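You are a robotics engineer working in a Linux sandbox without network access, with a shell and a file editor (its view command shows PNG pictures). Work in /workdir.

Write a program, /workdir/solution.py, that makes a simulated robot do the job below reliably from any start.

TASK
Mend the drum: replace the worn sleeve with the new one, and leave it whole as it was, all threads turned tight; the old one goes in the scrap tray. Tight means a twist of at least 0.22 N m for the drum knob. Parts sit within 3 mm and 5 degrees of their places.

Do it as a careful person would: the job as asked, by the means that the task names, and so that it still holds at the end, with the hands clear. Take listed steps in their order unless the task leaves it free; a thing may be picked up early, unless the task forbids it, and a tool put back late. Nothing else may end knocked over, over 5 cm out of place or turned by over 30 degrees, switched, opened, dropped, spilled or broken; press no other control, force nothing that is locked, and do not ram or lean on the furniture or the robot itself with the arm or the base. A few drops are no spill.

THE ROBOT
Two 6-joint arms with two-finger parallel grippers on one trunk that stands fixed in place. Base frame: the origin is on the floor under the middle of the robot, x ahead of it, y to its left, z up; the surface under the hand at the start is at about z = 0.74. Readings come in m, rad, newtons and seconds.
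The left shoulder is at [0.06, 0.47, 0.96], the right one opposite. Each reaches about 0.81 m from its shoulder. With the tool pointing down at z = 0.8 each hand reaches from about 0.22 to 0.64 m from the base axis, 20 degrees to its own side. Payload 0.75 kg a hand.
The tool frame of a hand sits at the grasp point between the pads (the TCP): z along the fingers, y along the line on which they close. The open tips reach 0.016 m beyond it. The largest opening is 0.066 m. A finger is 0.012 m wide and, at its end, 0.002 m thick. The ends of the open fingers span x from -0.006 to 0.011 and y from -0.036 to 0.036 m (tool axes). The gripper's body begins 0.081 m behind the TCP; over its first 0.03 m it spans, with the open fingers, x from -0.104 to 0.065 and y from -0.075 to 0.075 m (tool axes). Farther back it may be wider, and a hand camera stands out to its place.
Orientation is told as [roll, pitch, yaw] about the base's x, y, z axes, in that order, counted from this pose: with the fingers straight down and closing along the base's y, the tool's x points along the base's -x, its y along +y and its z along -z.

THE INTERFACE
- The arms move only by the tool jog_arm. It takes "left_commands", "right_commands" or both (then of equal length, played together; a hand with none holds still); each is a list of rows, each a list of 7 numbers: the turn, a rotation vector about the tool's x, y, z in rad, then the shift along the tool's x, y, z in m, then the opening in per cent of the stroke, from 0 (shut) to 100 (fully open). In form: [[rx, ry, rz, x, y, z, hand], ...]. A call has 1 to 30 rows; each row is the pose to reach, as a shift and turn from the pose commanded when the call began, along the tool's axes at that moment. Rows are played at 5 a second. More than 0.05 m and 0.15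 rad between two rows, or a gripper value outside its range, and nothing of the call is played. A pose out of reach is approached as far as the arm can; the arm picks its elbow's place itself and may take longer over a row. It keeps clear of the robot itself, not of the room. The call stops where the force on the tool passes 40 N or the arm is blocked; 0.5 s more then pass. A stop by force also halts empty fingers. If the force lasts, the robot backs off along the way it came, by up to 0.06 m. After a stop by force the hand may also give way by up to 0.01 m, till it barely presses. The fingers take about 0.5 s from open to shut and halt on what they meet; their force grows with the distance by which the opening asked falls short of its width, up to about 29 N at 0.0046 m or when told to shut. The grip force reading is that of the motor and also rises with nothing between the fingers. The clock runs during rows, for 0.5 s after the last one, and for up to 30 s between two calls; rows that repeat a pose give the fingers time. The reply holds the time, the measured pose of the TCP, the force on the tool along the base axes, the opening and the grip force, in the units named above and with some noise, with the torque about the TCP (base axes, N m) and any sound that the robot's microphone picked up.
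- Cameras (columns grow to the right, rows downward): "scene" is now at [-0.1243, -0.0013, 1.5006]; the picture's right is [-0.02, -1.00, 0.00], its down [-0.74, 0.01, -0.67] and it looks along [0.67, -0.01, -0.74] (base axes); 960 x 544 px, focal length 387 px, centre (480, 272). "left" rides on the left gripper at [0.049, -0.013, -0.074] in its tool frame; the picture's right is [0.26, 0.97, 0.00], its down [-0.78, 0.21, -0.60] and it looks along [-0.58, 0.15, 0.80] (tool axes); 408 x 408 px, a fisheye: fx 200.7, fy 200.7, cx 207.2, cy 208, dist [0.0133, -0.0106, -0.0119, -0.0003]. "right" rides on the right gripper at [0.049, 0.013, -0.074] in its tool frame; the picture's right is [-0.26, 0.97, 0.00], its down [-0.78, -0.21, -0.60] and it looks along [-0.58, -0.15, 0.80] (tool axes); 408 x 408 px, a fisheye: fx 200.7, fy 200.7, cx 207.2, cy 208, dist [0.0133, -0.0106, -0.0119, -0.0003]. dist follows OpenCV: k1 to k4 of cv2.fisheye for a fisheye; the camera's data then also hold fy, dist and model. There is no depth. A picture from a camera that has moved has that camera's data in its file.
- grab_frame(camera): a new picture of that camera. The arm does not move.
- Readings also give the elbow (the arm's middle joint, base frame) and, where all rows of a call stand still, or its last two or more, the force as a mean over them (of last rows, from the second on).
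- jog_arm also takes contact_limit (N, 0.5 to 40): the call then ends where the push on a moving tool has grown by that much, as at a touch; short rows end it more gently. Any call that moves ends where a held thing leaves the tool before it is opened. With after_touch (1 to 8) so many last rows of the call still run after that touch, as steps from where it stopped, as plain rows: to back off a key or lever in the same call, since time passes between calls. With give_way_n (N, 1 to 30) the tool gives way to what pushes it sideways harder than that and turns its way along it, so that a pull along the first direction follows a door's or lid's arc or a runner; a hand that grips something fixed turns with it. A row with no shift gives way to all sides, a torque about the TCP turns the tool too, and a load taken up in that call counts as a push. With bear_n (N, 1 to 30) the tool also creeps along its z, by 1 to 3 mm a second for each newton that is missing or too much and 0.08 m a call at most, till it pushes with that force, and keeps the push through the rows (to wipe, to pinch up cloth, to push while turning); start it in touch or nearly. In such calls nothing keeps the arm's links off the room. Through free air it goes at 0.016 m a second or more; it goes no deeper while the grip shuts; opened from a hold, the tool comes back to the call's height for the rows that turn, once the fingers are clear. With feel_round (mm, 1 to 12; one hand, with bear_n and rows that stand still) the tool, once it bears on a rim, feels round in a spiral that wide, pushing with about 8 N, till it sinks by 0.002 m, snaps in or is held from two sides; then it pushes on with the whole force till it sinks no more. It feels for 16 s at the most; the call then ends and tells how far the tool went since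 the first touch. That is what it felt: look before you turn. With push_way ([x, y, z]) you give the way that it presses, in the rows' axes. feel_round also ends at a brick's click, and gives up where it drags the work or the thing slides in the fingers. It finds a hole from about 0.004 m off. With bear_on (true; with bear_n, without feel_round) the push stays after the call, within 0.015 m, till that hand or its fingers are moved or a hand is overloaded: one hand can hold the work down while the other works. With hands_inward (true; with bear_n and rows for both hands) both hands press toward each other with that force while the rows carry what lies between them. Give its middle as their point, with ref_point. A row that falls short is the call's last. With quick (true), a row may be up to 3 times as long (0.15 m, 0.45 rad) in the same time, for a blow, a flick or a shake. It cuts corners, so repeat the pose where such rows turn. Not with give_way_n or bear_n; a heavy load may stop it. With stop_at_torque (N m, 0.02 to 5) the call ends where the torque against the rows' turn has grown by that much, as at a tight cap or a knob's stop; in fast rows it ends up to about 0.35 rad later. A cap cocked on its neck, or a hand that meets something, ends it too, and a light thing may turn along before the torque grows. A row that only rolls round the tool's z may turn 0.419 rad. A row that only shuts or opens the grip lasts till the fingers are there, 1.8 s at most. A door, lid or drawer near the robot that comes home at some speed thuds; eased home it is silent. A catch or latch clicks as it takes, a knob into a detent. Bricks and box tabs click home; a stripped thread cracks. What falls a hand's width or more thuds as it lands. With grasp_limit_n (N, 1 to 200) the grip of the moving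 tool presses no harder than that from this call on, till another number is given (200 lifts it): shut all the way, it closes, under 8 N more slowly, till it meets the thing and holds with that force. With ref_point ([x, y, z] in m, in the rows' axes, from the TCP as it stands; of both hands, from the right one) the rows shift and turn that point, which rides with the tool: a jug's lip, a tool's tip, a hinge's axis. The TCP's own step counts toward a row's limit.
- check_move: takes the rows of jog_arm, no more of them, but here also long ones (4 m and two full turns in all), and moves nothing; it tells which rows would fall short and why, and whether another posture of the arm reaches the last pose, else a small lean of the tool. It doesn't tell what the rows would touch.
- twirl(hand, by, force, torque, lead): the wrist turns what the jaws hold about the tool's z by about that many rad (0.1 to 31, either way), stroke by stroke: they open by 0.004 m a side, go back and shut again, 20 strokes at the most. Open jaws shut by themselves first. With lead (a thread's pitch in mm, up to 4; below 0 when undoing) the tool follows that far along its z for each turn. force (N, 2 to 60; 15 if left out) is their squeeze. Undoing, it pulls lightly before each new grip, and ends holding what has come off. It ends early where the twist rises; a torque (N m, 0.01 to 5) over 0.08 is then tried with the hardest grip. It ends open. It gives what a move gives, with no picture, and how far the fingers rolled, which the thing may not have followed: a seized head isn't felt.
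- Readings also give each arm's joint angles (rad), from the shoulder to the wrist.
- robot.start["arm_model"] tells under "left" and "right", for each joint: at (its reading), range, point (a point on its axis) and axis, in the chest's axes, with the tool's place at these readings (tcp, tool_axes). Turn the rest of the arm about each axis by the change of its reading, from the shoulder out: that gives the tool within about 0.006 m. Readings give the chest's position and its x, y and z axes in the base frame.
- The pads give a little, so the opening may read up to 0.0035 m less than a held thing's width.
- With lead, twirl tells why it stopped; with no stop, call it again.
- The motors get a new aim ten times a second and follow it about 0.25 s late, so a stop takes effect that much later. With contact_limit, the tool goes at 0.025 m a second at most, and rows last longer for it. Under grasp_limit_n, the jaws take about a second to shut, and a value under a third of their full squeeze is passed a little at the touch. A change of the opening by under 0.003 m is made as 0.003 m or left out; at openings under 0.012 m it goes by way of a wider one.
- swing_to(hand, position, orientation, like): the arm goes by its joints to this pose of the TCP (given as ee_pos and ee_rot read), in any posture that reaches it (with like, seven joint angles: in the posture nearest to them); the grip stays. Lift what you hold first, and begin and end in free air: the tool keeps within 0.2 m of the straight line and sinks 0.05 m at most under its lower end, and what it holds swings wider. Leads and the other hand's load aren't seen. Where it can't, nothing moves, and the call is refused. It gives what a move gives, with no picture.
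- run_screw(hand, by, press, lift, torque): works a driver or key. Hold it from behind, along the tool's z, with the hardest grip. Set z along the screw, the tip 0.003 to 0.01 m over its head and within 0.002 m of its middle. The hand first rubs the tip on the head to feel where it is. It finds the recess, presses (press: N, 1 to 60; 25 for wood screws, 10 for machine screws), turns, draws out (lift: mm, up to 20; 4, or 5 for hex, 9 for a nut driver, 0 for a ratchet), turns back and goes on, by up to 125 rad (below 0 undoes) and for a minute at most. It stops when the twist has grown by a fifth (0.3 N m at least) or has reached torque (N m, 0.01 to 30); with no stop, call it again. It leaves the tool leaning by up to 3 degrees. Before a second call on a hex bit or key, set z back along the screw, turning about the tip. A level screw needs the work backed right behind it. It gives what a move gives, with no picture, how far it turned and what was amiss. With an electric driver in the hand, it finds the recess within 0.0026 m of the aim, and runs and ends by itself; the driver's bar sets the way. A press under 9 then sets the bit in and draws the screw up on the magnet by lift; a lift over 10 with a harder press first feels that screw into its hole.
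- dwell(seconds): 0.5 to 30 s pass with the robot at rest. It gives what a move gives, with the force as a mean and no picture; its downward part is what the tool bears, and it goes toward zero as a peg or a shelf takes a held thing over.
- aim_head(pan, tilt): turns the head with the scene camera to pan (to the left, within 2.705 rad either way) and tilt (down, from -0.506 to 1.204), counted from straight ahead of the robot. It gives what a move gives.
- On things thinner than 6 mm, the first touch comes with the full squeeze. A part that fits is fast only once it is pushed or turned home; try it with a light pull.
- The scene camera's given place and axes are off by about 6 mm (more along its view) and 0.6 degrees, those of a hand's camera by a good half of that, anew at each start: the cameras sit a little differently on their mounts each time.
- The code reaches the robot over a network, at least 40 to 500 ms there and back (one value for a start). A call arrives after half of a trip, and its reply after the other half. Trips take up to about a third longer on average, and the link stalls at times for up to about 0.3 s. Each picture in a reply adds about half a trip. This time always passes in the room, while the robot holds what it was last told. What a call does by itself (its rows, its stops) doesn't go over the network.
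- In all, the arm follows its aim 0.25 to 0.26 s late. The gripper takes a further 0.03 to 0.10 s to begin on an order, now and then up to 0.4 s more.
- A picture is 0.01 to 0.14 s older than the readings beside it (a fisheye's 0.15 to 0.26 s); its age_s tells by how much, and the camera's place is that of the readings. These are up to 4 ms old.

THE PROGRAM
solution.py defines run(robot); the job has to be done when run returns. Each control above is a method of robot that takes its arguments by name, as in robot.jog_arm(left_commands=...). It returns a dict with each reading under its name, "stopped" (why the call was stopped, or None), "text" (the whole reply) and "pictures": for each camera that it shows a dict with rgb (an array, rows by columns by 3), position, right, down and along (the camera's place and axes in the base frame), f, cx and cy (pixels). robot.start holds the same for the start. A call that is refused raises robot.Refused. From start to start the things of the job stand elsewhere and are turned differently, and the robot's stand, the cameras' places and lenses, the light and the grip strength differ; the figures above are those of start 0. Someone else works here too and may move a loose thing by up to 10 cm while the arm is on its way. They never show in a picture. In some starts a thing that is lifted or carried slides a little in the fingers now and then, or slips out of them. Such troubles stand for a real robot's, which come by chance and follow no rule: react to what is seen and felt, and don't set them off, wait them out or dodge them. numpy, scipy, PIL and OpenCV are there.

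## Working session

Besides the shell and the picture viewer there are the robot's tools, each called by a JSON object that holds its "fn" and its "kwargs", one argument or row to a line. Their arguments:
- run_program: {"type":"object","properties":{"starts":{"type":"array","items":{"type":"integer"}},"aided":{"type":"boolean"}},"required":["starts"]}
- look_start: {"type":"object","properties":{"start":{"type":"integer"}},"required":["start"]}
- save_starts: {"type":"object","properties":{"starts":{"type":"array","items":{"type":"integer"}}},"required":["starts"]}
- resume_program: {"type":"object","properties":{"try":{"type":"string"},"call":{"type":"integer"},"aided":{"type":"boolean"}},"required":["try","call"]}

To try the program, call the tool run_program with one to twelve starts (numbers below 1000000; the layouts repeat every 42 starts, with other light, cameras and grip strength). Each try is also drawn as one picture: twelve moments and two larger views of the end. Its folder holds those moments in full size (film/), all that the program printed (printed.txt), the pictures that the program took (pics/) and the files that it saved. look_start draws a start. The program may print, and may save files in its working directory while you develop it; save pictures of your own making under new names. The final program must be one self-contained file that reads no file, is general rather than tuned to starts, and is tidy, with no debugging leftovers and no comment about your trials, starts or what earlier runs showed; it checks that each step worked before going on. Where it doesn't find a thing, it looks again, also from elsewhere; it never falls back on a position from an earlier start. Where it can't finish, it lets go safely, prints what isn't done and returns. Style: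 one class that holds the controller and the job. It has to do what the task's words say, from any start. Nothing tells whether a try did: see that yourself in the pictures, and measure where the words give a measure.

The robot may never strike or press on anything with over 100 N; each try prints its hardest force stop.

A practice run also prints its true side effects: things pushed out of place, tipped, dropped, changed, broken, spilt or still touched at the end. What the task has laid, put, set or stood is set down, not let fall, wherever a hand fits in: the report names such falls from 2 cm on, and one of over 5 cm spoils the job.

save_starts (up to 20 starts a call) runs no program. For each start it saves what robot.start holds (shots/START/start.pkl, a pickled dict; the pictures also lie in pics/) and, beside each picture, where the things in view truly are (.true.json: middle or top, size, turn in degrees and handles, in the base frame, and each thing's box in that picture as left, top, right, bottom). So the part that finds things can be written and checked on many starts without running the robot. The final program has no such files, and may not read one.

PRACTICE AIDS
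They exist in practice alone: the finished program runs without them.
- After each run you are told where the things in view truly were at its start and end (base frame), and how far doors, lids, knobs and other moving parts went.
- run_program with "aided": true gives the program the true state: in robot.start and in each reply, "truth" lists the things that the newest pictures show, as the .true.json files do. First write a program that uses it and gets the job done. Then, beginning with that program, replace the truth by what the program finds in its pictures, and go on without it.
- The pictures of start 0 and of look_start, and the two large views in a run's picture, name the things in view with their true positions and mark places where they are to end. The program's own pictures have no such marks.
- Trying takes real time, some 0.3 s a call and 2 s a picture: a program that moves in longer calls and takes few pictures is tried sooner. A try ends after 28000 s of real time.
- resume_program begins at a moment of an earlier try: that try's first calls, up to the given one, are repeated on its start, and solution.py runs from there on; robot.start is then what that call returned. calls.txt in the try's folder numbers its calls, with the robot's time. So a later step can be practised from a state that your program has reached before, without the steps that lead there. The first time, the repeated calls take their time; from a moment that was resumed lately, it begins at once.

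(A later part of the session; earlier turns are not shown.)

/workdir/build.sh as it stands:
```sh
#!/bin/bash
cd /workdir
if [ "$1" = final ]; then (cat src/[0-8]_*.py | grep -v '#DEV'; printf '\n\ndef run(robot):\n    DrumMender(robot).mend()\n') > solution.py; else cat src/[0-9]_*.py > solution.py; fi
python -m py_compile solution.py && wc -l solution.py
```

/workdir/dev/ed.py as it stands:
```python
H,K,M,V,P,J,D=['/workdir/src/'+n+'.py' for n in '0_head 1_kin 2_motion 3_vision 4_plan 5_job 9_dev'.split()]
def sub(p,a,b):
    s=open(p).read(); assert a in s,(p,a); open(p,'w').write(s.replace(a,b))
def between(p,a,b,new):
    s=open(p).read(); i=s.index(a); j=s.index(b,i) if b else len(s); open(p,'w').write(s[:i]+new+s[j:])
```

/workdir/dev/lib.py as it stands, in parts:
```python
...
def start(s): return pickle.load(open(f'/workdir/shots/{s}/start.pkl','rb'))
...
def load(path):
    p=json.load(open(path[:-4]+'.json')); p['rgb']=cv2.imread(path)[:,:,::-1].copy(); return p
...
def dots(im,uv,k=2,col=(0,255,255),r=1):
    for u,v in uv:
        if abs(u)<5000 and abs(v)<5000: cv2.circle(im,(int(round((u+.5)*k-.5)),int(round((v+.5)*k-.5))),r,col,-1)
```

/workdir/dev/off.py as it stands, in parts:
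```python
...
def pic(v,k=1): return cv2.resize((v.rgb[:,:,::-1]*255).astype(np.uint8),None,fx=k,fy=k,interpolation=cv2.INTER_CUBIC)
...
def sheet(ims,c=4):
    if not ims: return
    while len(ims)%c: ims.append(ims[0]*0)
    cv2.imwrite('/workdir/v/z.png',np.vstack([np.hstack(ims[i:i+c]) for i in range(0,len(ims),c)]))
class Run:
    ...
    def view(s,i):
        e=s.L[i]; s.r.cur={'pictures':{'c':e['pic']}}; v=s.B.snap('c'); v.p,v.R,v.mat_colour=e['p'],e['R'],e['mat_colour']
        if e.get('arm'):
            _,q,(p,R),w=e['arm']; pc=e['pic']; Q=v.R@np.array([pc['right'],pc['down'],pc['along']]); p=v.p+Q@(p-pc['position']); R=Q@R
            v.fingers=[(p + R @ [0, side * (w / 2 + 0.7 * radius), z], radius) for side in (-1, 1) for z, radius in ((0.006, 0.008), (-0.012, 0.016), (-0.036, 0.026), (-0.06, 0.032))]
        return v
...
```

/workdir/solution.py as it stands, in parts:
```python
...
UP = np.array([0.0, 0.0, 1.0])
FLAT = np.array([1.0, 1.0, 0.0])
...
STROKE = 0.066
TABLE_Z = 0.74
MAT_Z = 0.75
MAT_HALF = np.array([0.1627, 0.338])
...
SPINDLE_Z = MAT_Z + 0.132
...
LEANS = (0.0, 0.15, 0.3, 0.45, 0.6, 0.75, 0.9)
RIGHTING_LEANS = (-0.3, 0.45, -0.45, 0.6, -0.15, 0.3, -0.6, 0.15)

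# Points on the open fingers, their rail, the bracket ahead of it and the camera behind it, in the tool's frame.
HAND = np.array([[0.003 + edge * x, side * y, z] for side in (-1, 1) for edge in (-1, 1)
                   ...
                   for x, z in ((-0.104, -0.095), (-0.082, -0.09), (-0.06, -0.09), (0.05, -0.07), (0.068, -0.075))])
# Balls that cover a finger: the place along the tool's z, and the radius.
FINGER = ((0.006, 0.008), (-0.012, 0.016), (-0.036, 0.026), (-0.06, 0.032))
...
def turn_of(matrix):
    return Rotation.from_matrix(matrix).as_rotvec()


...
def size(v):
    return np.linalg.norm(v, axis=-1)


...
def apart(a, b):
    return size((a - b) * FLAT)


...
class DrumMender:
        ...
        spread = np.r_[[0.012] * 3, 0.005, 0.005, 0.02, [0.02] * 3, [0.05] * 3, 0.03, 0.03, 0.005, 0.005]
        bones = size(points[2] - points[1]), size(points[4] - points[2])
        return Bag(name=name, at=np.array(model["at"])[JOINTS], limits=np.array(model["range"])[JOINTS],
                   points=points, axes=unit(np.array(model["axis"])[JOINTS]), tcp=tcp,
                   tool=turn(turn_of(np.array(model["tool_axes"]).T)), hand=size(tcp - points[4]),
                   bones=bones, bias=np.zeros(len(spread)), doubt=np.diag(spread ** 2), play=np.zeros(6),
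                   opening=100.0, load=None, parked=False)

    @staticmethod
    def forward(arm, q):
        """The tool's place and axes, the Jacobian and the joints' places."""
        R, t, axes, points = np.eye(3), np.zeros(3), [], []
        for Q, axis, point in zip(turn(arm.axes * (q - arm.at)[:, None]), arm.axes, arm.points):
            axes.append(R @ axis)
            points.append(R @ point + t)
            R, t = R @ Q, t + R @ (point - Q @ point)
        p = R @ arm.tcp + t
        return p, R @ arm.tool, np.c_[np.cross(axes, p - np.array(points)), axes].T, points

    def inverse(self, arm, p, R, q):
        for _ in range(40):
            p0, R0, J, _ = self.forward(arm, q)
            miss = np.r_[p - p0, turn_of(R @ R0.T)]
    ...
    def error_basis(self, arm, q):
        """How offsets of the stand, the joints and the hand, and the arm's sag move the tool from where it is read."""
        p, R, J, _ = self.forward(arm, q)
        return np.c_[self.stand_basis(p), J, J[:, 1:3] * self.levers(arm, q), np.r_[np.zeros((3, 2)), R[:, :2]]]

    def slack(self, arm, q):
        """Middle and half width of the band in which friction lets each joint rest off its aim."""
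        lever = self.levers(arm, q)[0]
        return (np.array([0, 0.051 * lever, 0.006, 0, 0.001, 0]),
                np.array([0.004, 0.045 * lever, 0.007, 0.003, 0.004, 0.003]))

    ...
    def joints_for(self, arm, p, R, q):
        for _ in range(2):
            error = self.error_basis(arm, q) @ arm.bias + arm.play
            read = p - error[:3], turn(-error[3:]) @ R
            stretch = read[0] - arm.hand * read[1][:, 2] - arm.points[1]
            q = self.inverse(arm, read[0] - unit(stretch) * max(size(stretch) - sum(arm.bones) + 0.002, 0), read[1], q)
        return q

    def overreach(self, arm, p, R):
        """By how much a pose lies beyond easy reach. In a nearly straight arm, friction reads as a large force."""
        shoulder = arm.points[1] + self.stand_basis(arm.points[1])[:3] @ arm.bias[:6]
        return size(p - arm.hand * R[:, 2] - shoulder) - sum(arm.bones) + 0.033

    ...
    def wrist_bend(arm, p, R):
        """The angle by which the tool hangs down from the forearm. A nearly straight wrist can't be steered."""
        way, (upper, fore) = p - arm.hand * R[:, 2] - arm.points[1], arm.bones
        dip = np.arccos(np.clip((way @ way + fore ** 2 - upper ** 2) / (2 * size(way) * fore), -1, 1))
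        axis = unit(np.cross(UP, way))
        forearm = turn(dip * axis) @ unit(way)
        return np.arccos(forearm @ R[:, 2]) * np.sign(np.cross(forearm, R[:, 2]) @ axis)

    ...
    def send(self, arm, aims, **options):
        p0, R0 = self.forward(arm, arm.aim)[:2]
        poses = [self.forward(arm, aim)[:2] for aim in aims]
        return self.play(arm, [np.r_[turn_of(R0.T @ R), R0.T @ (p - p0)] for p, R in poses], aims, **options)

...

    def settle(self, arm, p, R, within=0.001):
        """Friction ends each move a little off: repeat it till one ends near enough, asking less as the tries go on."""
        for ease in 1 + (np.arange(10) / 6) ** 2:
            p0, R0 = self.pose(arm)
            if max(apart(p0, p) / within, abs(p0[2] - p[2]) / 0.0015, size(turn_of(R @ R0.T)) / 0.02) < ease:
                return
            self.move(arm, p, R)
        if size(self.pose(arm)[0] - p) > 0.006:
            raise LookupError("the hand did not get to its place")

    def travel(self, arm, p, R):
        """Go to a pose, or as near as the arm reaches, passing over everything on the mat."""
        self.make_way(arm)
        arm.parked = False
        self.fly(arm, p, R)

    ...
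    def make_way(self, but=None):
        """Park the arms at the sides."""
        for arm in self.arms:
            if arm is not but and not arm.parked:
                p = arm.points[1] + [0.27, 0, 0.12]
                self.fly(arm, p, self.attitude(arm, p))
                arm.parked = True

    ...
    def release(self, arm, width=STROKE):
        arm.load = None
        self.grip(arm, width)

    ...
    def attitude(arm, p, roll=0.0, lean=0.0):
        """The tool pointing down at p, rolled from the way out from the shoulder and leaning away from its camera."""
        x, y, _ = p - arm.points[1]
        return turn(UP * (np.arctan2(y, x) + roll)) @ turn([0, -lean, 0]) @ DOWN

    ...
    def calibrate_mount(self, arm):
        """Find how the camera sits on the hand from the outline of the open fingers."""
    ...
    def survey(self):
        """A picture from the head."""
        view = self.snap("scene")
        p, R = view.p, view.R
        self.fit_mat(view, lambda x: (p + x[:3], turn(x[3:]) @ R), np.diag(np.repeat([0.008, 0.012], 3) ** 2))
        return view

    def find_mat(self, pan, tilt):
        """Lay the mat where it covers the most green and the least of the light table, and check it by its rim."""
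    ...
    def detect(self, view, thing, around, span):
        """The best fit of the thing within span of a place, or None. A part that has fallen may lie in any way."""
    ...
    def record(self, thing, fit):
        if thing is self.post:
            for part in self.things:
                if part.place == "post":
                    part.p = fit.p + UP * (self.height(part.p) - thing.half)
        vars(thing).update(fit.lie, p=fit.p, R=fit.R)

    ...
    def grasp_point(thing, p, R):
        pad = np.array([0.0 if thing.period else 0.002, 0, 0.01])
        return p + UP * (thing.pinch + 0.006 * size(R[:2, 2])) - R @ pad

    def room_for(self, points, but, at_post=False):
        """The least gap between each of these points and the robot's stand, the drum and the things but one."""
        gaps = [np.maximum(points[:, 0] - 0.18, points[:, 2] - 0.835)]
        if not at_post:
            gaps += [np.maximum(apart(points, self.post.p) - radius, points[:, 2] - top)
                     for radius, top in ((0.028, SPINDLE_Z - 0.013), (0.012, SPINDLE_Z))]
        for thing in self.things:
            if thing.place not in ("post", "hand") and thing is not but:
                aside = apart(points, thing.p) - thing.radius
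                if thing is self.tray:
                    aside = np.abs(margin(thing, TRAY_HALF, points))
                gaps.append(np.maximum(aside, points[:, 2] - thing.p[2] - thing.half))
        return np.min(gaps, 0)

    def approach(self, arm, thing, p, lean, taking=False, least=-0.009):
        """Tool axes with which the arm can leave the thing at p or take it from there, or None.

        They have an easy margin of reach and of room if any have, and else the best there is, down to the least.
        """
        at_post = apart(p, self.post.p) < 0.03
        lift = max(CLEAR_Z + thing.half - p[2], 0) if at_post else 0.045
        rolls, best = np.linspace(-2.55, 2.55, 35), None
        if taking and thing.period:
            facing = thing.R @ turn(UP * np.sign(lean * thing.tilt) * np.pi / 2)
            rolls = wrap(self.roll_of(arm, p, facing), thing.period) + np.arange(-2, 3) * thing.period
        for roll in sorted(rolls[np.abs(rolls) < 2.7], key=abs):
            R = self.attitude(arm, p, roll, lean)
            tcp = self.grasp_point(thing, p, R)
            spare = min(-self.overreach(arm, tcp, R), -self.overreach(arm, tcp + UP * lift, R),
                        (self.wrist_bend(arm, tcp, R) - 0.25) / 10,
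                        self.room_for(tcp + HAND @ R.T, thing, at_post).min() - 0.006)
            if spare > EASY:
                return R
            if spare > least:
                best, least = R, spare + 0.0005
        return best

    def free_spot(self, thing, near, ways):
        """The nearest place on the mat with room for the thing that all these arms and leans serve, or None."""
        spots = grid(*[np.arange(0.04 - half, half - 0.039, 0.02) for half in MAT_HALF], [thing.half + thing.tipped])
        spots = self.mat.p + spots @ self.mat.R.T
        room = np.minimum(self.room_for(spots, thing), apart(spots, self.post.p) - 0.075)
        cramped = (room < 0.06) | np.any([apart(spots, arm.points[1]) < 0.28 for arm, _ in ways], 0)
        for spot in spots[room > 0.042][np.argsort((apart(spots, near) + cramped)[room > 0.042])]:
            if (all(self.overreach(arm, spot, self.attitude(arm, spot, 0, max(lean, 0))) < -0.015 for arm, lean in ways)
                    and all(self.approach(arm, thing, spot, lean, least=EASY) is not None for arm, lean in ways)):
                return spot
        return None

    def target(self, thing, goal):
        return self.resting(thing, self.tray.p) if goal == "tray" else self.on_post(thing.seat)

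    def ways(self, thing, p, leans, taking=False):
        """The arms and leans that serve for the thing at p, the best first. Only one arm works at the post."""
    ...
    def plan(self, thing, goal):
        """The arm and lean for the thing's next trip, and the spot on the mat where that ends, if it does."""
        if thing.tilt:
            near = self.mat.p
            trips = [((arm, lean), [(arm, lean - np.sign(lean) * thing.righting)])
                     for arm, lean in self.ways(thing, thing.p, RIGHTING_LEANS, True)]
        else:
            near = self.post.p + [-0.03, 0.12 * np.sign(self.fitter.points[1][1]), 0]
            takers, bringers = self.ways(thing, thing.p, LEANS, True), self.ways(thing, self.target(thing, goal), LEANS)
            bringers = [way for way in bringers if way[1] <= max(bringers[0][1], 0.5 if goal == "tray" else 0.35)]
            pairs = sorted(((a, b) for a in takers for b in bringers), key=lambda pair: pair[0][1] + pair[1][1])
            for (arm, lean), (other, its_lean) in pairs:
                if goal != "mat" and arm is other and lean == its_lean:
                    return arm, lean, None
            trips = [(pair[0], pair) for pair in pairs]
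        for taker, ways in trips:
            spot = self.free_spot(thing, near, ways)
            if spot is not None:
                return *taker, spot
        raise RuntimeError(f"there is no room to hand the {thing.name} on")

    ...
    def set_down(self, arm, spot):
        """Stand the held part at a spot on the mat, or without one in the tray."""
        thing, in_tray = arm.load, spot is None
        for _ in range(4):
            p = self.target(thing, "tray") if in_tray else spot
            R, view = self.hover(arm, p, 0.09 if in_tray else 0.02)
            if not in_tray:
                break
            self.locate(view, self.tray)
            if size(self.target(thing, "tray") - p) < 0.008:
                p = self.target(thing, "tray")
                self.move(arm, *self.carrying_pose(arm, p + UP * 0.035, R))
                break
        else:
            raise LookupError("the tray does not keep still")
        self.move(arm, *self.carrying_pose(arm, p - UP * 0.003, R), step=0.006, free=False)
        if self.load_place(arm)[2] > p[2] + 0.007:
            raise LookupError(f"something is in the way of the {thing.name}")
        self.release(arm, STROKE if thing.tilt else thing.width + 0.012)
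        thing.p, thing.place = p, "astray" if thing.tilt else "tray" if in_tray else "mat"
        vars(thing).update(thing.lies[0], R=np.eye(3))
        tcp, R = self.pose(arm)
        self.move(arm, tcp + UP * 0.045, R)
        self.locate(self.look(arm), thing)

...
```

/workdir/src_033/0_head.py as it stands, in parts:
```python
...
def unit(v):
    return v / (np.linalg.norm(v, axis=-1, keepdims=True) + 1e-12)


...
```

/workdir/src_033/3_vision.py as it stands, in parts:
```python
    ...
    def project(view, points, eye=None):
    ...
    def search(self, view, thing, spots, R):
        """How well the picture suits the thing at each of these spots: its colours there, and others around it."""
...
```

```bash
cd /workdir; grep -A11 "^331 " runs/035_start40/plays.txt | cut -c1-300; grep "HEARD" runs/035_start40/notes.txt | cut -c1-300 | head -5; grep -A8 "PLAN flange mat" runs/035_start40/notes.txt | cut -c1-170; python - <<'E'
exec(open('/workdir/dev/off.py').read())
ims=[]
for n,ks in (('035_start40',(4,5,46,75)),('035_start3062',(4,5))):
    r=Run(n)
    for k in ks:
        v=r.view(k); im=pic(v); P=r.B.mat.p+r.B.mat.edges.points@r.B.mat.R.T; P=P[unit(P-v.p)@v.R[:,2]>0.4]; dots(im,r.B.project(v,P),1); ims.append(im)
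sheet(ims,3)
E
```

```text
331 t457.4 r 3 row [10.  0. 10.  3. -1. 31.] a0 [  865.   128.  2413.     5.   557. -1464.] aim [  857.   237.  2423.     4.   429. -1463.] aim-q [ -5.  62.   4.  -4. -75.   8.] p [ 245.2 -256.2  790.3] w 0.0656 F [1.3, 2.4, 5.8] 
settle [ 246.2 -255.3  766.5]
334 t460.1 r 4 row [ 2. -3.  7. -0.  0. 15.] a0 [  857.   205.  2421.     4.   464. -1465.] aim [  855.   260.  2424.    12.   403. -1468.] aim-q [ -6.  78.   5.   4. -98.   4.] p [ 244.6 -256.5  788.4] w 0.0656 F [-0.8, 0.0, 6.9] 
335 t461.4 r 4 row [ 5. -0.  2.  0. -0. 11.] a0 [  856.   220.  2423.    12.   450. -1468.] aim [  855.   260.  2424.    12.   403. -1468.] aim-q [  -7.   76.    6.    6. -107.    1.] p [ 243.5 -257.8  788.1] w 0.0656 F [3.3, 3.0, 1.4] 
336 t462.7 r 4 row [10. -0. -4.  0. -1. 11.] a0 [  857.   221.  2422.    12.   454. -1468.] aim [  855.   260.  2424.    12.   403. -1474.] aim-q [  -7.   82.    4.    6. -108.    5.] p [ 243.7 -257.7  789.5] w 0.0656 F [1.6, 3.7, 5.4] 
337 t464.0 r 4 row [ 8. -1. 13.  0. -1. 11.] a0 [  856.   218.  2423.    11.   455. -1478.] aim [  855.   260.  2424.    12.   403. -1468.] aim-q [  -7.   82.    5.    5. -117.    9.] p [ 242.4 -258.8  789.5] w 0.0656 F [4.7, 5.7, -0.9] 
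338 t465.4 r 4 row [12. -1.  5.  0. -2. 11.] a0 [  857.   218.  2423.    12.   459. -1471.] aim [  855.   260.  2424.    12.   403. -1468.] aim-q [  -6.   84.    5.    8. -103.    5.] p [ 245.2 -256.6  790.2] w 0.0656 F [1.3, 3.5, 7.3] 
339 t466.8 r 4 row [ 4. -1.  5.  0. -0. 12.] a0 [  856.   217.  2422.    10.   452. -1469.] aim [  855.   260.  2424.    12.   403. -1468.] aim-q [  -6.   85.    2.   10. -112.    4.] p [ 243.  -259.2  789.8] w 0.0656 F [4.3, 4.8, 1.3] 
340 t468.1 r 4 row [10. -2.  5.  0. -2. 12.] a0 [  856.   217.  2424.     9.   457. -1468.] aim [  855.   260.  2424.    12.   403. -1468.] aim-q [  -6.   90.   -2.    9. -116.    5.] p [ 242.2 -260.5  790.7] w 0.0656 F [2.0, 4.3, 1.5] 
341 t469.6 r 4 row [23. -3.  4. -1. -8. 11.] a0 [  856.   214.  2424.     9.   459. -1468.] aim [  855.   260.  2410.    12.   403. -1468.] aim-q [ -5.  59. -11.   5. -72.   4.] p [ 245.6 -255.8  783.1] w 0.0656 F [-7.6, -7.3, 4.9] 
342 t470.6 r 3 row [-12.   1.   2.   1.   7.  10.] a0 [  856.   230.  2409.    11.   437. -1468.] aim [  855.   260.  2424.    12.   403. -1468.] aim-q [ -5.  65.  -3.   3. -79.   6.] p [ 243.6 -258.1  783.8] w 0.0656 F [6.8, 8.4, -9.5] 
343 t471.9 r 3 row [19. -2.  2. -1. -8.  7.] a0 [  856.   227.  2426.    12.   440. -1469.] aim [  855.   260.  2410.    12.   403. -1468.] aim-q [ -7.  57.  -8.  12. -61.  -5.] p [ 247.7 -253.5  783. ] w 0.0656 F [-6.0, -5.3, 6.3] 
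617 t798 HEARD ['stopped in row 2 (right hand): the torque grew by the amount asked; the commanded pose is now the measured one'] [1.0, 1.4, 3.9]
124 t184 PLAN flange mat right 0.0 [ 0.251 -0.257  0.755]
127 t190   pic23 m0.34 post [367.7 -55.6 758.5] q0.74 true [0.364, -0.069, 0.816] -99.0 0
130 t192   pic24 m0.30 post [367.7 -56.  758.7] q0.71 true [0.364, -0.069, 0.816] -99.0 0
134 t196   pic25 m0.25 post [367.4 -55.2 759.2] q0.72 true [0.364, -0.069, 0.816] -99.0 0
136 t199 gripped flange [368.2 -53.4 875. ] [ 0.  -0.1] roll -0.003 w 0.0521 Fz 9.9 Tz -0.04
139 t202   pic26 m0.18 flange [366.5 -56.2 901.1] q0.97 true [0.364, -0.07, 0.901] -116.0 0 held [ 2.7 -0.2 11.4] [ 0.2 -0.2]
142 t208   pic27 m0.12 flange [ 252.7 -256.3  776.8] q0.95 true [0.246, -0.269, 0.777] -79.0 0 held [ 2.6 -0.3 11.3] [ 0.9 -0.5]
143 t210 down [ 249.8 -254.4  768.3] [ 0.7 -0.7] roll 0.745 w 0.0521 Fz 5.5 Tz -0.05 load-post [-117.1 -201.9  757. ]
147 t214   pic28 m0.11 flange [ 250.3 -256.8  755.2] q1.00 true [0.244, -0.27, 0.755] -78.0 0
```

View /workdir/v/z.png

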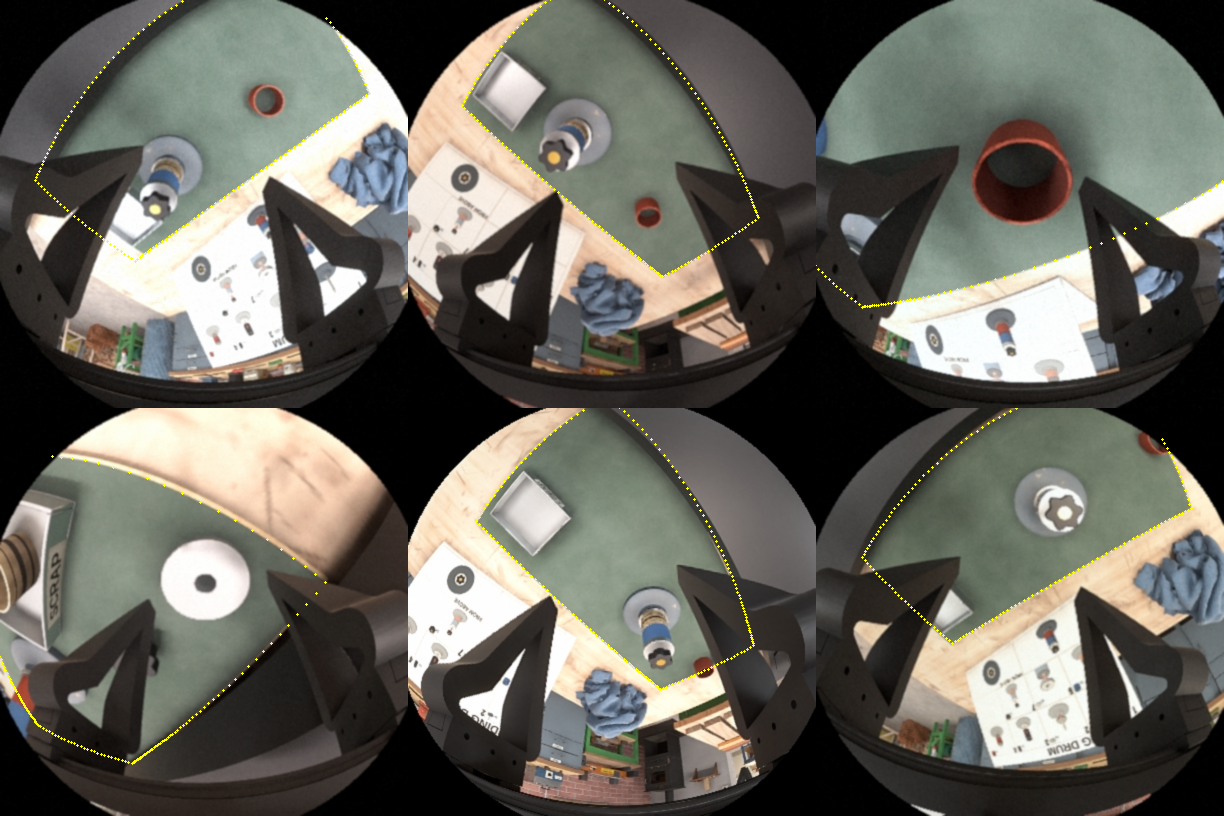

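```bash
cd /workdir; cat > dev/exp_zone.py <<'E'

def run(robot):
    s=Dev(robot); s.make_way(); out=[]; shown=0
    for arm,y in ((s.arms[1],-0.27),(s.arms[0],0.1)):
        p0,R0=s.forward(arm,arm.aim)[:2]
        for x in np.arange(0.2,0.295,0.015):
            for roll in np.linspace(-2.55,2.55,18):
                R=s.attitude(arm,np.array([x,y,0.8]),roll)
                zs=np.r_[0.95,np.arange(0.82,0.754,-0.005)]
                rows=[[*map(float,np.r_[turn_of(R0.T@R),R0.T@(np.array([x,y,z])-p0)]),100] for z in zs]
                r=robot.check_move(**{arm.name+'_commands':rows})
                out.append((arm.name,x,y,roll,R,zs,r))
                if len(out) in (1,9,14,120): print({k:v for k,v in r.items()})
    pickle.dump(out,open('zone.pkl','wb'))
E
./build.sh; cat dev/exp_zone.py >> solution.py
```

```text
1380 solution.py
```

{"fn": "run_program", "kwargs": {
  "starts": [40],
  "aided": true
}}

```text
start 40: the program ran to its end; ended at 46 s after 254 calls; force stops 0; side effects: none; picture: runs/036_start40/film.png
truly, at the start (base frame, m): drum setting post middle [0.364, -0.069, 0.816], turned -99.0 degrees; wide steel flange middle [0.364, -0.069, 0.779], turned -99.0 degrees; new sleeve middle [0.371, 0.139, 0.769], turned 17.0 degrees; blue fine sleeve middle [0.364, -0.069, 0.839], turned -99.0 degrees; thick alloy flange middle [0.364, -0.069, 0.864], turned -99.0 degrees; drum knob middle [0.364, -0.069, 0.88], turned -99.0 degrees; worn sleeve middle [0.364, -0.069, 0.801], turned -99.0 degrees; scrap tray top [0.39, -0.22, 0.754], turned -89.0 degrees; sanding drum parts board middle [0.325, 0.029, 0.745], turned -89.0 degrees; scrap tray middle [0.39, -0.22, 0.764], turned -89.0 degrees; sanding drum leaflet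 middle [0.657, -0.085, 0.873], turned -80.0 degrees
truly, at the end (base frame, m): drum setting post middle [0.364, -0.069, 0.816], turned -99.0 degrees; wide steel flange middle [0.364, -0.069, 0.779], turned -99.0 degrees; new sleeve middle [0.371, 0.139, 0.769], turned 17.0 degrees; blue fine sleeve middle [0.364, -0.069, 0.839], turned -99.0 degrees; thick alloy flange middle [0.364, -0.069, 0.864], turned -99.0 degrees; drum knob middle [0.364, -0.069, 0.88], turned -99.0 degrees; worn sleeve middle [0.364, -0.069, 0.801], turned -99.0 degrees; scrap tray top [0.39, -0.22, 0.754], turned -89.0 degrees; scrap tray middle [0.39, -0.22, 0.764], turned -89.0 degrees
[0.75, 0.882]}, {'name': 'wide steel flange', 'centre': [0.364, -0.069, 0.779], 'size': [0.06, 0.06, 0.006], 'yaw': -99.0, 'tilt': 0, 'foot_top_z': [0.776, 0.782]}, {'name': 'new sleeve', 'centre': [0.371, 0.139, 0.769], 'size': [0.051, 0.051, 0.038], 'yaw': 17.0, 'tilt': 0, 'foot_top_z': [0.75, 0.788]}, {'name': 'blue fine sleeve', 'centre': [0.364, -0.069, 0.839], 'size': [0.051, 0.051, 0.038], 'yaw': -99.0, 'tilt': 0, 'foot_top_z': [0.82, 0.858]}, {'name': 'thick alloy flange', 'centre': [0.364, -0.069, 0.864], 'size': [0.054, 0.054, 0.01], 'yaw': -99.0, 'tilt': 0, 'foot_top_z': [0.859, 0.869]}, {'name': 'drum knob', 'centre': [0.364, -0.069, 0.88], 'size': [0.042, 0.036, 0.023], 'yaw': -99.0, 'tilt': 0, 'foot_top_z': [0.869, 0.892]}, {'name': 'worn sleeve', 'centre': [0.364, -0.069, 0.801], 'size': [0.051, 0.051, 0.038], 'yaw': -99.0, 'tilt': 0, 'foot_top_z': [0.782, 0.82]}, {'name': 'scrap tray', 'top': [0.39, -0.22, 0.754], 'size': [0.112, 0.092], 'yaw': -89.0}, {'name': 'scrap tray', 'centre': [0.39, -0.22, 0.764], 'size': [0.12, 0.1, 0.028], 'yaw': -89.0, 'tilt': 0, 'foot_top_z': [0.75, 0.778]}],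 'pictures': {}}
{'stopped': None, 'text': 'every row is in reach', 'every row is in reach': '', 'truth': [{'name': 'drum setting post', 'centre': [0.364, -0.069, 0.816], 'size': [0.124, 0.124, 0.132], 'yaw': -99.0, 'tilt': 0, 'foot_top_z': [0.75, 0.882]}, {'name': 'wide steel flange', 'centre': [0.364, -0.069, 0.779], 'size': [0.06, 0.06, 0.006], 'yaw': -99.0, 'tilt': 0, 'foot_top_z': [0.776, 0.782]}, {'name': 'new sleeve', 'centre': [0.371, 0.139, 0.769], 'size': [0.051, 0.051, 0.038], 'yaw': 17.0, 'tilt': 0, 'foot_top_z': [0.75, 0.788]}, {'name': 'blue fine sleeve', 'centre': [0.364, -0.069, 0.839], 'size': [0.051, 0.051, 0.038], 'yaw': -99.0, 'tilt': 0, 'foot_top_z': [0.82, 0.858]}, {'name': 'thick alloy flange', 'centre': [0.364, -0.069, 0.864], 'size': [0.054, 0.054, 0.01], 'yaw': -99.0, 'tilt': 0, 'foot_top_z': [0.859, 0.869]}, {'name': 'drum knob', 'centre': [0.364, -0.069, 0.88], 'size': [0.042, 0.036, 0.023], 'yaw': -99.0, 'tilt': 0, 'foot_top_z': [0.869, 0.892]}, {'name': 'worn sleeve', 'centre': [0.364, -0.069, 0.801], 'size': [0.051, 0.051, 0.038], 'yaw': -99.0, 'tilt': 0, 'foot_top_z': [0.782, 0.82]}, {'name': 'scrap tray', 'top': [0.39, -0.22, 0.754], 'size': [0.112, 0.092], 'yaw': -89.0}, {'name': 'scrap tray', 'centre': [0.39, -0.22, 0.764], 'size': [0.12, 0.1, 0.028], 'yaw': -89.0, 'tilt': 0, 'foot_top_z': [0.75, 0.778]}], 'pictures': {}}
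```

```bash
cd /workdir; cp dev/solution_033.py solution.py; python - <<'E'
import pickle,collections,re
o=pickle.load(open('runs/036_start40/zone.pkl','rb'))
c=collections.Counter(re.sub(r'[\d.]+','N',e[-1]['text'])[:300] for e in o)
for k,v in c.most_common(6): print(v,k)
print([e[-1]['text'][:500] for e in o if 'every' not in e[-1]['text']][:2])
E
```

```text
123 every row is in reach
18 right hand would fall short: row N, N, N, N, N, N, N, N, N, N, N, N, N, N (row N: the arm would meet the robot's body; short by N m and N rad; no clear posture reaches the last pose from here)
12 left hand would fall short: row N, N, N, N, N, N, N, N, N, N, N, N, N, N (row N: the arm would meet the robot's body; short by N m and N rad; no clear posture reaches the last pose from here)
10 right hand would fall short: row N, N (row N: the arm would meet the robot's body; short by N m and N rad; no clear posture reaches the last pose from here; it does with the tool turned by [-N, N, N] rad about the base axes)
9 left hand would fall short: row N, N, N, N, N, N, N, N, N, N, N, N, N, N, N (row N: joint N at its end (N is at the shoulder); short by N m and N rad; another posture of the arm reaches the last pose)
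6 right hand would fall short: row N, N, N, N, N, N, N, N, N, N, N, N, N, N, N (row N: joint N at its end (N is at the shoulder); short by N m and N rad; another posture of the arm reaches the last pose)
["right hand would fall short: row 2, 3, 4, 5, 6, 7, 8, 9, 10, 11, 12, 13, 14, 15 (row 2: the arm would meet the robot's body; short by 0.033 m and 0.0 rad; no clear posture reaches the last pose from here)", "right hand would fall short: row 2, 3, 4, 5, 6, 7, 8, 9, 10, 11, 12, 13, 14, 15 (row 2: the arm would meet the robot's body; short by 0.035 m and 0.0 rad; no clear posture reaches the last pose from here)"]
```

```bash
cd /workdir; cat > /tmp/z1.py <<'E'
exec(open('/workdir/dev/off.py').read())
import re
o=pickle.load(open('runs/036_start40/zone.pkl','rb')); Z=[]
for i,(n,x,y,roll,R,zs,r) in enumerate(o):
    if i%18==0:
        if i%126==0: print('\n      ',' '.join('%4.0f'%np.degrees(np.arctan2(-e[4][1,0],-e[4][0,0])) for e in o[i:i+18]),end='')
        print('\n%s %.3f'%(n[0],x),end='')
    t=r['text']; m=re.search(r'\(row (\d+): (.*?); short by ([\d.]+)',t)
    if not m: print('   . ',end=''); Z.append((x,R,None))
    elif 'body' in m[2]: z=zs[int(m[1])-1]+float(m[3]); print(' %3.0f '%(z*1e3),end=''); Z.append((x,R,z))
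    else: print('   j ',end='')
E
python /tmp/z1.py
```

```text
        -91  -74  -57  -40  -22   -5   12   29   46   64   81   98  115  132  150  167 -176 -159
r 0.200 853  855  855  856  854  809  834  856  856  855  853  853  853  853  844  825    j    j 
r 0.215 845  847  847  838  812  767  787  817  839  846  848  849  845  834  820  796    j    j 
r 0.230 817  816  814  804  786  767  767  767  799  814  816  814  817  810  794    .    .    j 
r 0.245 765  764  764    .    .    .    .    .    .  764  764  764  765  764    .    .    .    j 
r 0.260   .    .    .    .    .    .    .    .    .    .    .    .    .    .    .    .    .    j 
r 0.275   .    .    .    .    .    .    .    .    .    .    .    .    .    .    .    .    .    j 
r 0.290   .    .    .    .    .    .    .    .    .    .    .    .    .    .    .    .    .    j 
        145  162  179 -164 -147 -129 -112  -95  -78  -61  -43  -26   -9    8   25   42   60   77
l 0.200   j    j    j  825  844  853  851  853  853  854  854  851  814  812  847  854  854  854 
l 0.215   j    j    .  797  819  834  841  841  844  840  829  806  767  767  811  832  841  843 
l 0.230   j    j    .    .  792  808  813  809  814  809  796  766  767  762    .  801  811  812 
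l 0.245   j    j    .    .    .  763  764  764  764  761    .    .    .    .    .    .  764  764 
l 0.260   j    j    .    .    .    .    .    .    .    .    .    .    .    .    .    .    .    . 
l 0.275   j    j    .    .    .    .    .    .    .    .    .    .    .    .    .    .    .    . 
l 0.290   j    j    .    .    .    .    .    .    .    .    .    .    .    .    .    .    .    . 
```

```bash
cd /workdir; python - <<'E'
exec(open('dev/ed.py').read())
between(H,"# Points on the open fingers","# Balls that",'''# Points in the tool's frame: on the fingers' rail, the open fingers, the bracket ahead and the camera behind.
RAIL = np.array([[x, y, -0.079] for x in (-0.036, 0.0, 0.036) for y in np.linspace(-0.075, 0.075, 9)])
HAND = np.r_[RAIL,
             [[0.003 + edge * x, side * y, z] for side in (-1, 1) for edge in (-1, 1)
              for x, y, z in ((0.007, 0.036, 0.016), (0.014, 0.047, -0.01), (0.022, 0.06, -0.04))],
             [[x, y, z] for y in (-0.025, 0.0, 0.025)
              for x, z in ((-0.104, -0.095), (-0.082, -0.09), (-0.06, -0.09), (0.05, -0.07), (0.068, -0.075))]]
''')
sub(H,"TABLE_Z = 0.74\n","STAND_X, STAND_Z = 0.17, 0.835          # the upper front edge of the robot's stand\nTABLE_Z = 0.74\n")
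sub(H,"RIGHTING_LEANS","BACK_LEANS = (-0.15, -0.3, -0.45)       # for what stands close to the robot\nRIGHTING_LEANS")
sub(P,'''        """The least gap between each of these points and the robot's stand, the drum and the things but one."""
        gaps = [np.maximum(points[:, 0] - 0.18, points[:, 2] - 0.835)]
        if not at_post:
            gaps += [np.maximum(apart(points, self.post.p) - radius, points[:, 2] - top)
                     for radius, top in ((0.028, SPINDLE_Z - 0.013), (0.012, SPINDLE_Z))]
''','''        """The least gap between each of these points and the drum and the things but one."""
        gaps = [np.maximum(apart(points, self.post.p) - radius, points[:, 2] - top)
                for radius, top in ((0.028, SPINDLE_Z - 0.013), (0.012, SPINDLE_Z)) if not at_post]
''')
sub(P,'''        for roll in sorted(rolls[np.abs(rolls) < 2.7], key=abs):
            R = self.attitude(arm, p, roll, lean)
            tcp = self.grasp_point(thing, p, R)
''','''        q = self.joints_for(arm, p, self.attitude(arm, p, 0, lean), arm.q)
        edge = STAND_X + self.error_basis(arm, q)[0] @ arm.bias
        for roll in sorted(rolls[np.abs(rolls) < 2.7], key=abs):
            R = self.attitude(arm, p, roll, lean)
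            tcp = self.grasp_point(thing, p, R)
''')
sub(P,'''                        (self.wrist_bend(arm, tcp, R) - 0.25) / 10,
''','''                        (self.wrist_bend(arm, tcp, R) - 0.25) / 10, self.stand_gap(edge, tcp, R),
''')
sub(P,'''    def approach(self''','''    @staticmethod
    def stand_gap(edge, p, R):
        """The room to spare at the robot's stand. The robot won't lower the fingers' rail over it at all."""
        x, _, z = (p + HAND @ R.T).T
        return min(np.maximum(x - edge - 0.012, z - STAND_Z - 0.006).min(), x[:len(RAIL)].min() - edge)

    def approach(self''')
sub(P,"room = np.minimum(self.room_for(spots, thing), apart(spots, self.post.p) - 0.075)",
      "room = np.min([self.room_for(spots, thing), apart(spots, self.post.p) - 0.075, spots[:, 0] - STAND_X - 0.05], 0)")
sub(P,'''            takers, bringers = self.ways(thing, thing.p, LEANS, True), self.ways(thing, self.target(thing, goal), LEANS)
''','''            takers = self.ways(thing, thing.p, LEANS + BACK_LEANS, True)
            bringers = self.ways(thing, self.target(thing, goal), LEANS)
''')
sub(P,"key=lambda pair: pair[0][1] + pair[1][1])","key=lambda pair: abs(pair[0][1]) + pair[1][1])")
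sub(M,'''    def settle(self''','''    def relax(self, arm):
        """Stop pushing: aim at where the joints are."""
        self.send(arm, [arm.q - self.slack(arm, arm.q)[0]])

    def settle(self''')
sub(J,'''        self.release(arm, STROKE if thing.tilt''','''        self.relax(arm)
        self.release(arm, STROKE if thing.tilt''')
E
cat /tmp/t5.py; cat > dev/exp_cal.py <<'E'

def run(robot):
    s=Dev(robot); rec=[]
    for arm in s.arms: s.calibrate_mount(arm)
    s.make_way(); s.find_mat(0.15,0.9); view=s.survey()
    for th in (s.post,s.tray,s.new): s.record(th,s.detect(view,th,s.mat.p,0.4))
    state=dict(start={k:v for k,v in robot.start.items() if k!='pictures'},mat=(s.mat.p,s.mat.R),things=[(t.p,t.R) for t in s.things],mounts=[a.mount for a in s.arms],T=dict(s.robot.T))
    def look(arm,tag):
        s.look(arm); rec.append((arm.name,tag,arm.read,arm.q,s.robot.last['pictures'][arm.name]))
    for arm in s.arms:
        side=np.sign(arm.points[1][1]); way=(s.mat.p-arm.points[1])*FLAT
        p=arm.points[1]+unit(way)*min(size(way),0.5)+UP*0.07
        for roll in (0,-0.6,0.9,1.8):
            s.travel(arm,p,s.attitude(arm,p,side*roll)); look(arm,roll)
        far=(s.mat.p-side*0.2*s.mat.R[:,1]-arm.points[1])*FLAT; p=arm.points[1]+unit(far)*0.5+UP*0.07
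        for roll in (0,1.0):
            s.travel(arm,p,s.attitude(arm,p,side*roll)); look(arm,'f%.0f'%roll)
        for th in (s.post,s.tray,s.new):
            p=th.p*FLAT+UP*(0.93 if th is s.post else 0.84)
            if s.overreach(arm,p,s.attitude(arm,p))<0 and (th is s.post or apart(p,s.post.p)>0.17):
                s.travel(arm,p,s.attitude(arm,p)); look(arm,th.name)
    s.make_way(); pickle.dump((state,rec),open('cal.pkl','wb'))
E
./build.sh; cat dev/exp_cal.py >> solution.py
```

```text
exec(open('/workdir/dev/off.py').read())
import sys
N=int(sys.argv[1]); rng=np.random.default_rng(int(sys.argv[2])); bad=0; tot=0
for s in range(40):
  d=start(s);T=truth(s)
  if 'sanding drum parts board' not in T: continue
  for rep in range(N or 1):
    B=Off(Rb(d)); t0=time.time(); setmat(B,T)
    for th in B.things:
        th.p=np.array(T[NAMES[th.name]]['centre']); th.R=turn(UP*np.radians(T[NAMES[th.name]]['yaw'] or 0))
    B.post.p[2]=.76
    B.fitter = B.nearer_arm(B.post.p); o=[s,B.fitter.name[0],np.round(B.knob_range(B.fitter),2)]
    try:
      for th,g in ((B.knob,'mat'),(B.flange, "mat"), (B.blue, "mat"), (B.worn, "tray"), (B.new, "post"),(B.blue, "post"), (B.flange, "post"), (B.knob, "post")):
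        if N and th.place=='mat':
            for _ in range(50):
                p=th.p+turn(UP*rng.uniform(0,7))[0]*rng.uniform(.05,.1)
                if B.room_for(p[None],th)[0]>th.radius+0.005 and margin(B.mat,MAT_HALF,p)>0.02: th.p=p; break
            th.R=turn(UP*rng.uniform(0,7)); tot+=1
        while th.place!=g and len(o)<20:
            a,l,sp=B.plan(th,g); o+=[th.name[0].upper()+a.name[0]+(str(l)[1:] if l else '')]
            th.p,th.place=(B.target(th,g),g) if sp is None else (sp,'mat')
    except RuntimeError as e: bad+=1; print(*o,e,th.p*100,'room %.3f post %.3f'%(B.room_for(th.p[None],th)[0],apart(th.p,B.post.p)))
    if not N or len(o)>=20: print(*o,'%.1f'%(time.time()-t0))
print(bad,tot)
1395 solution.py
```

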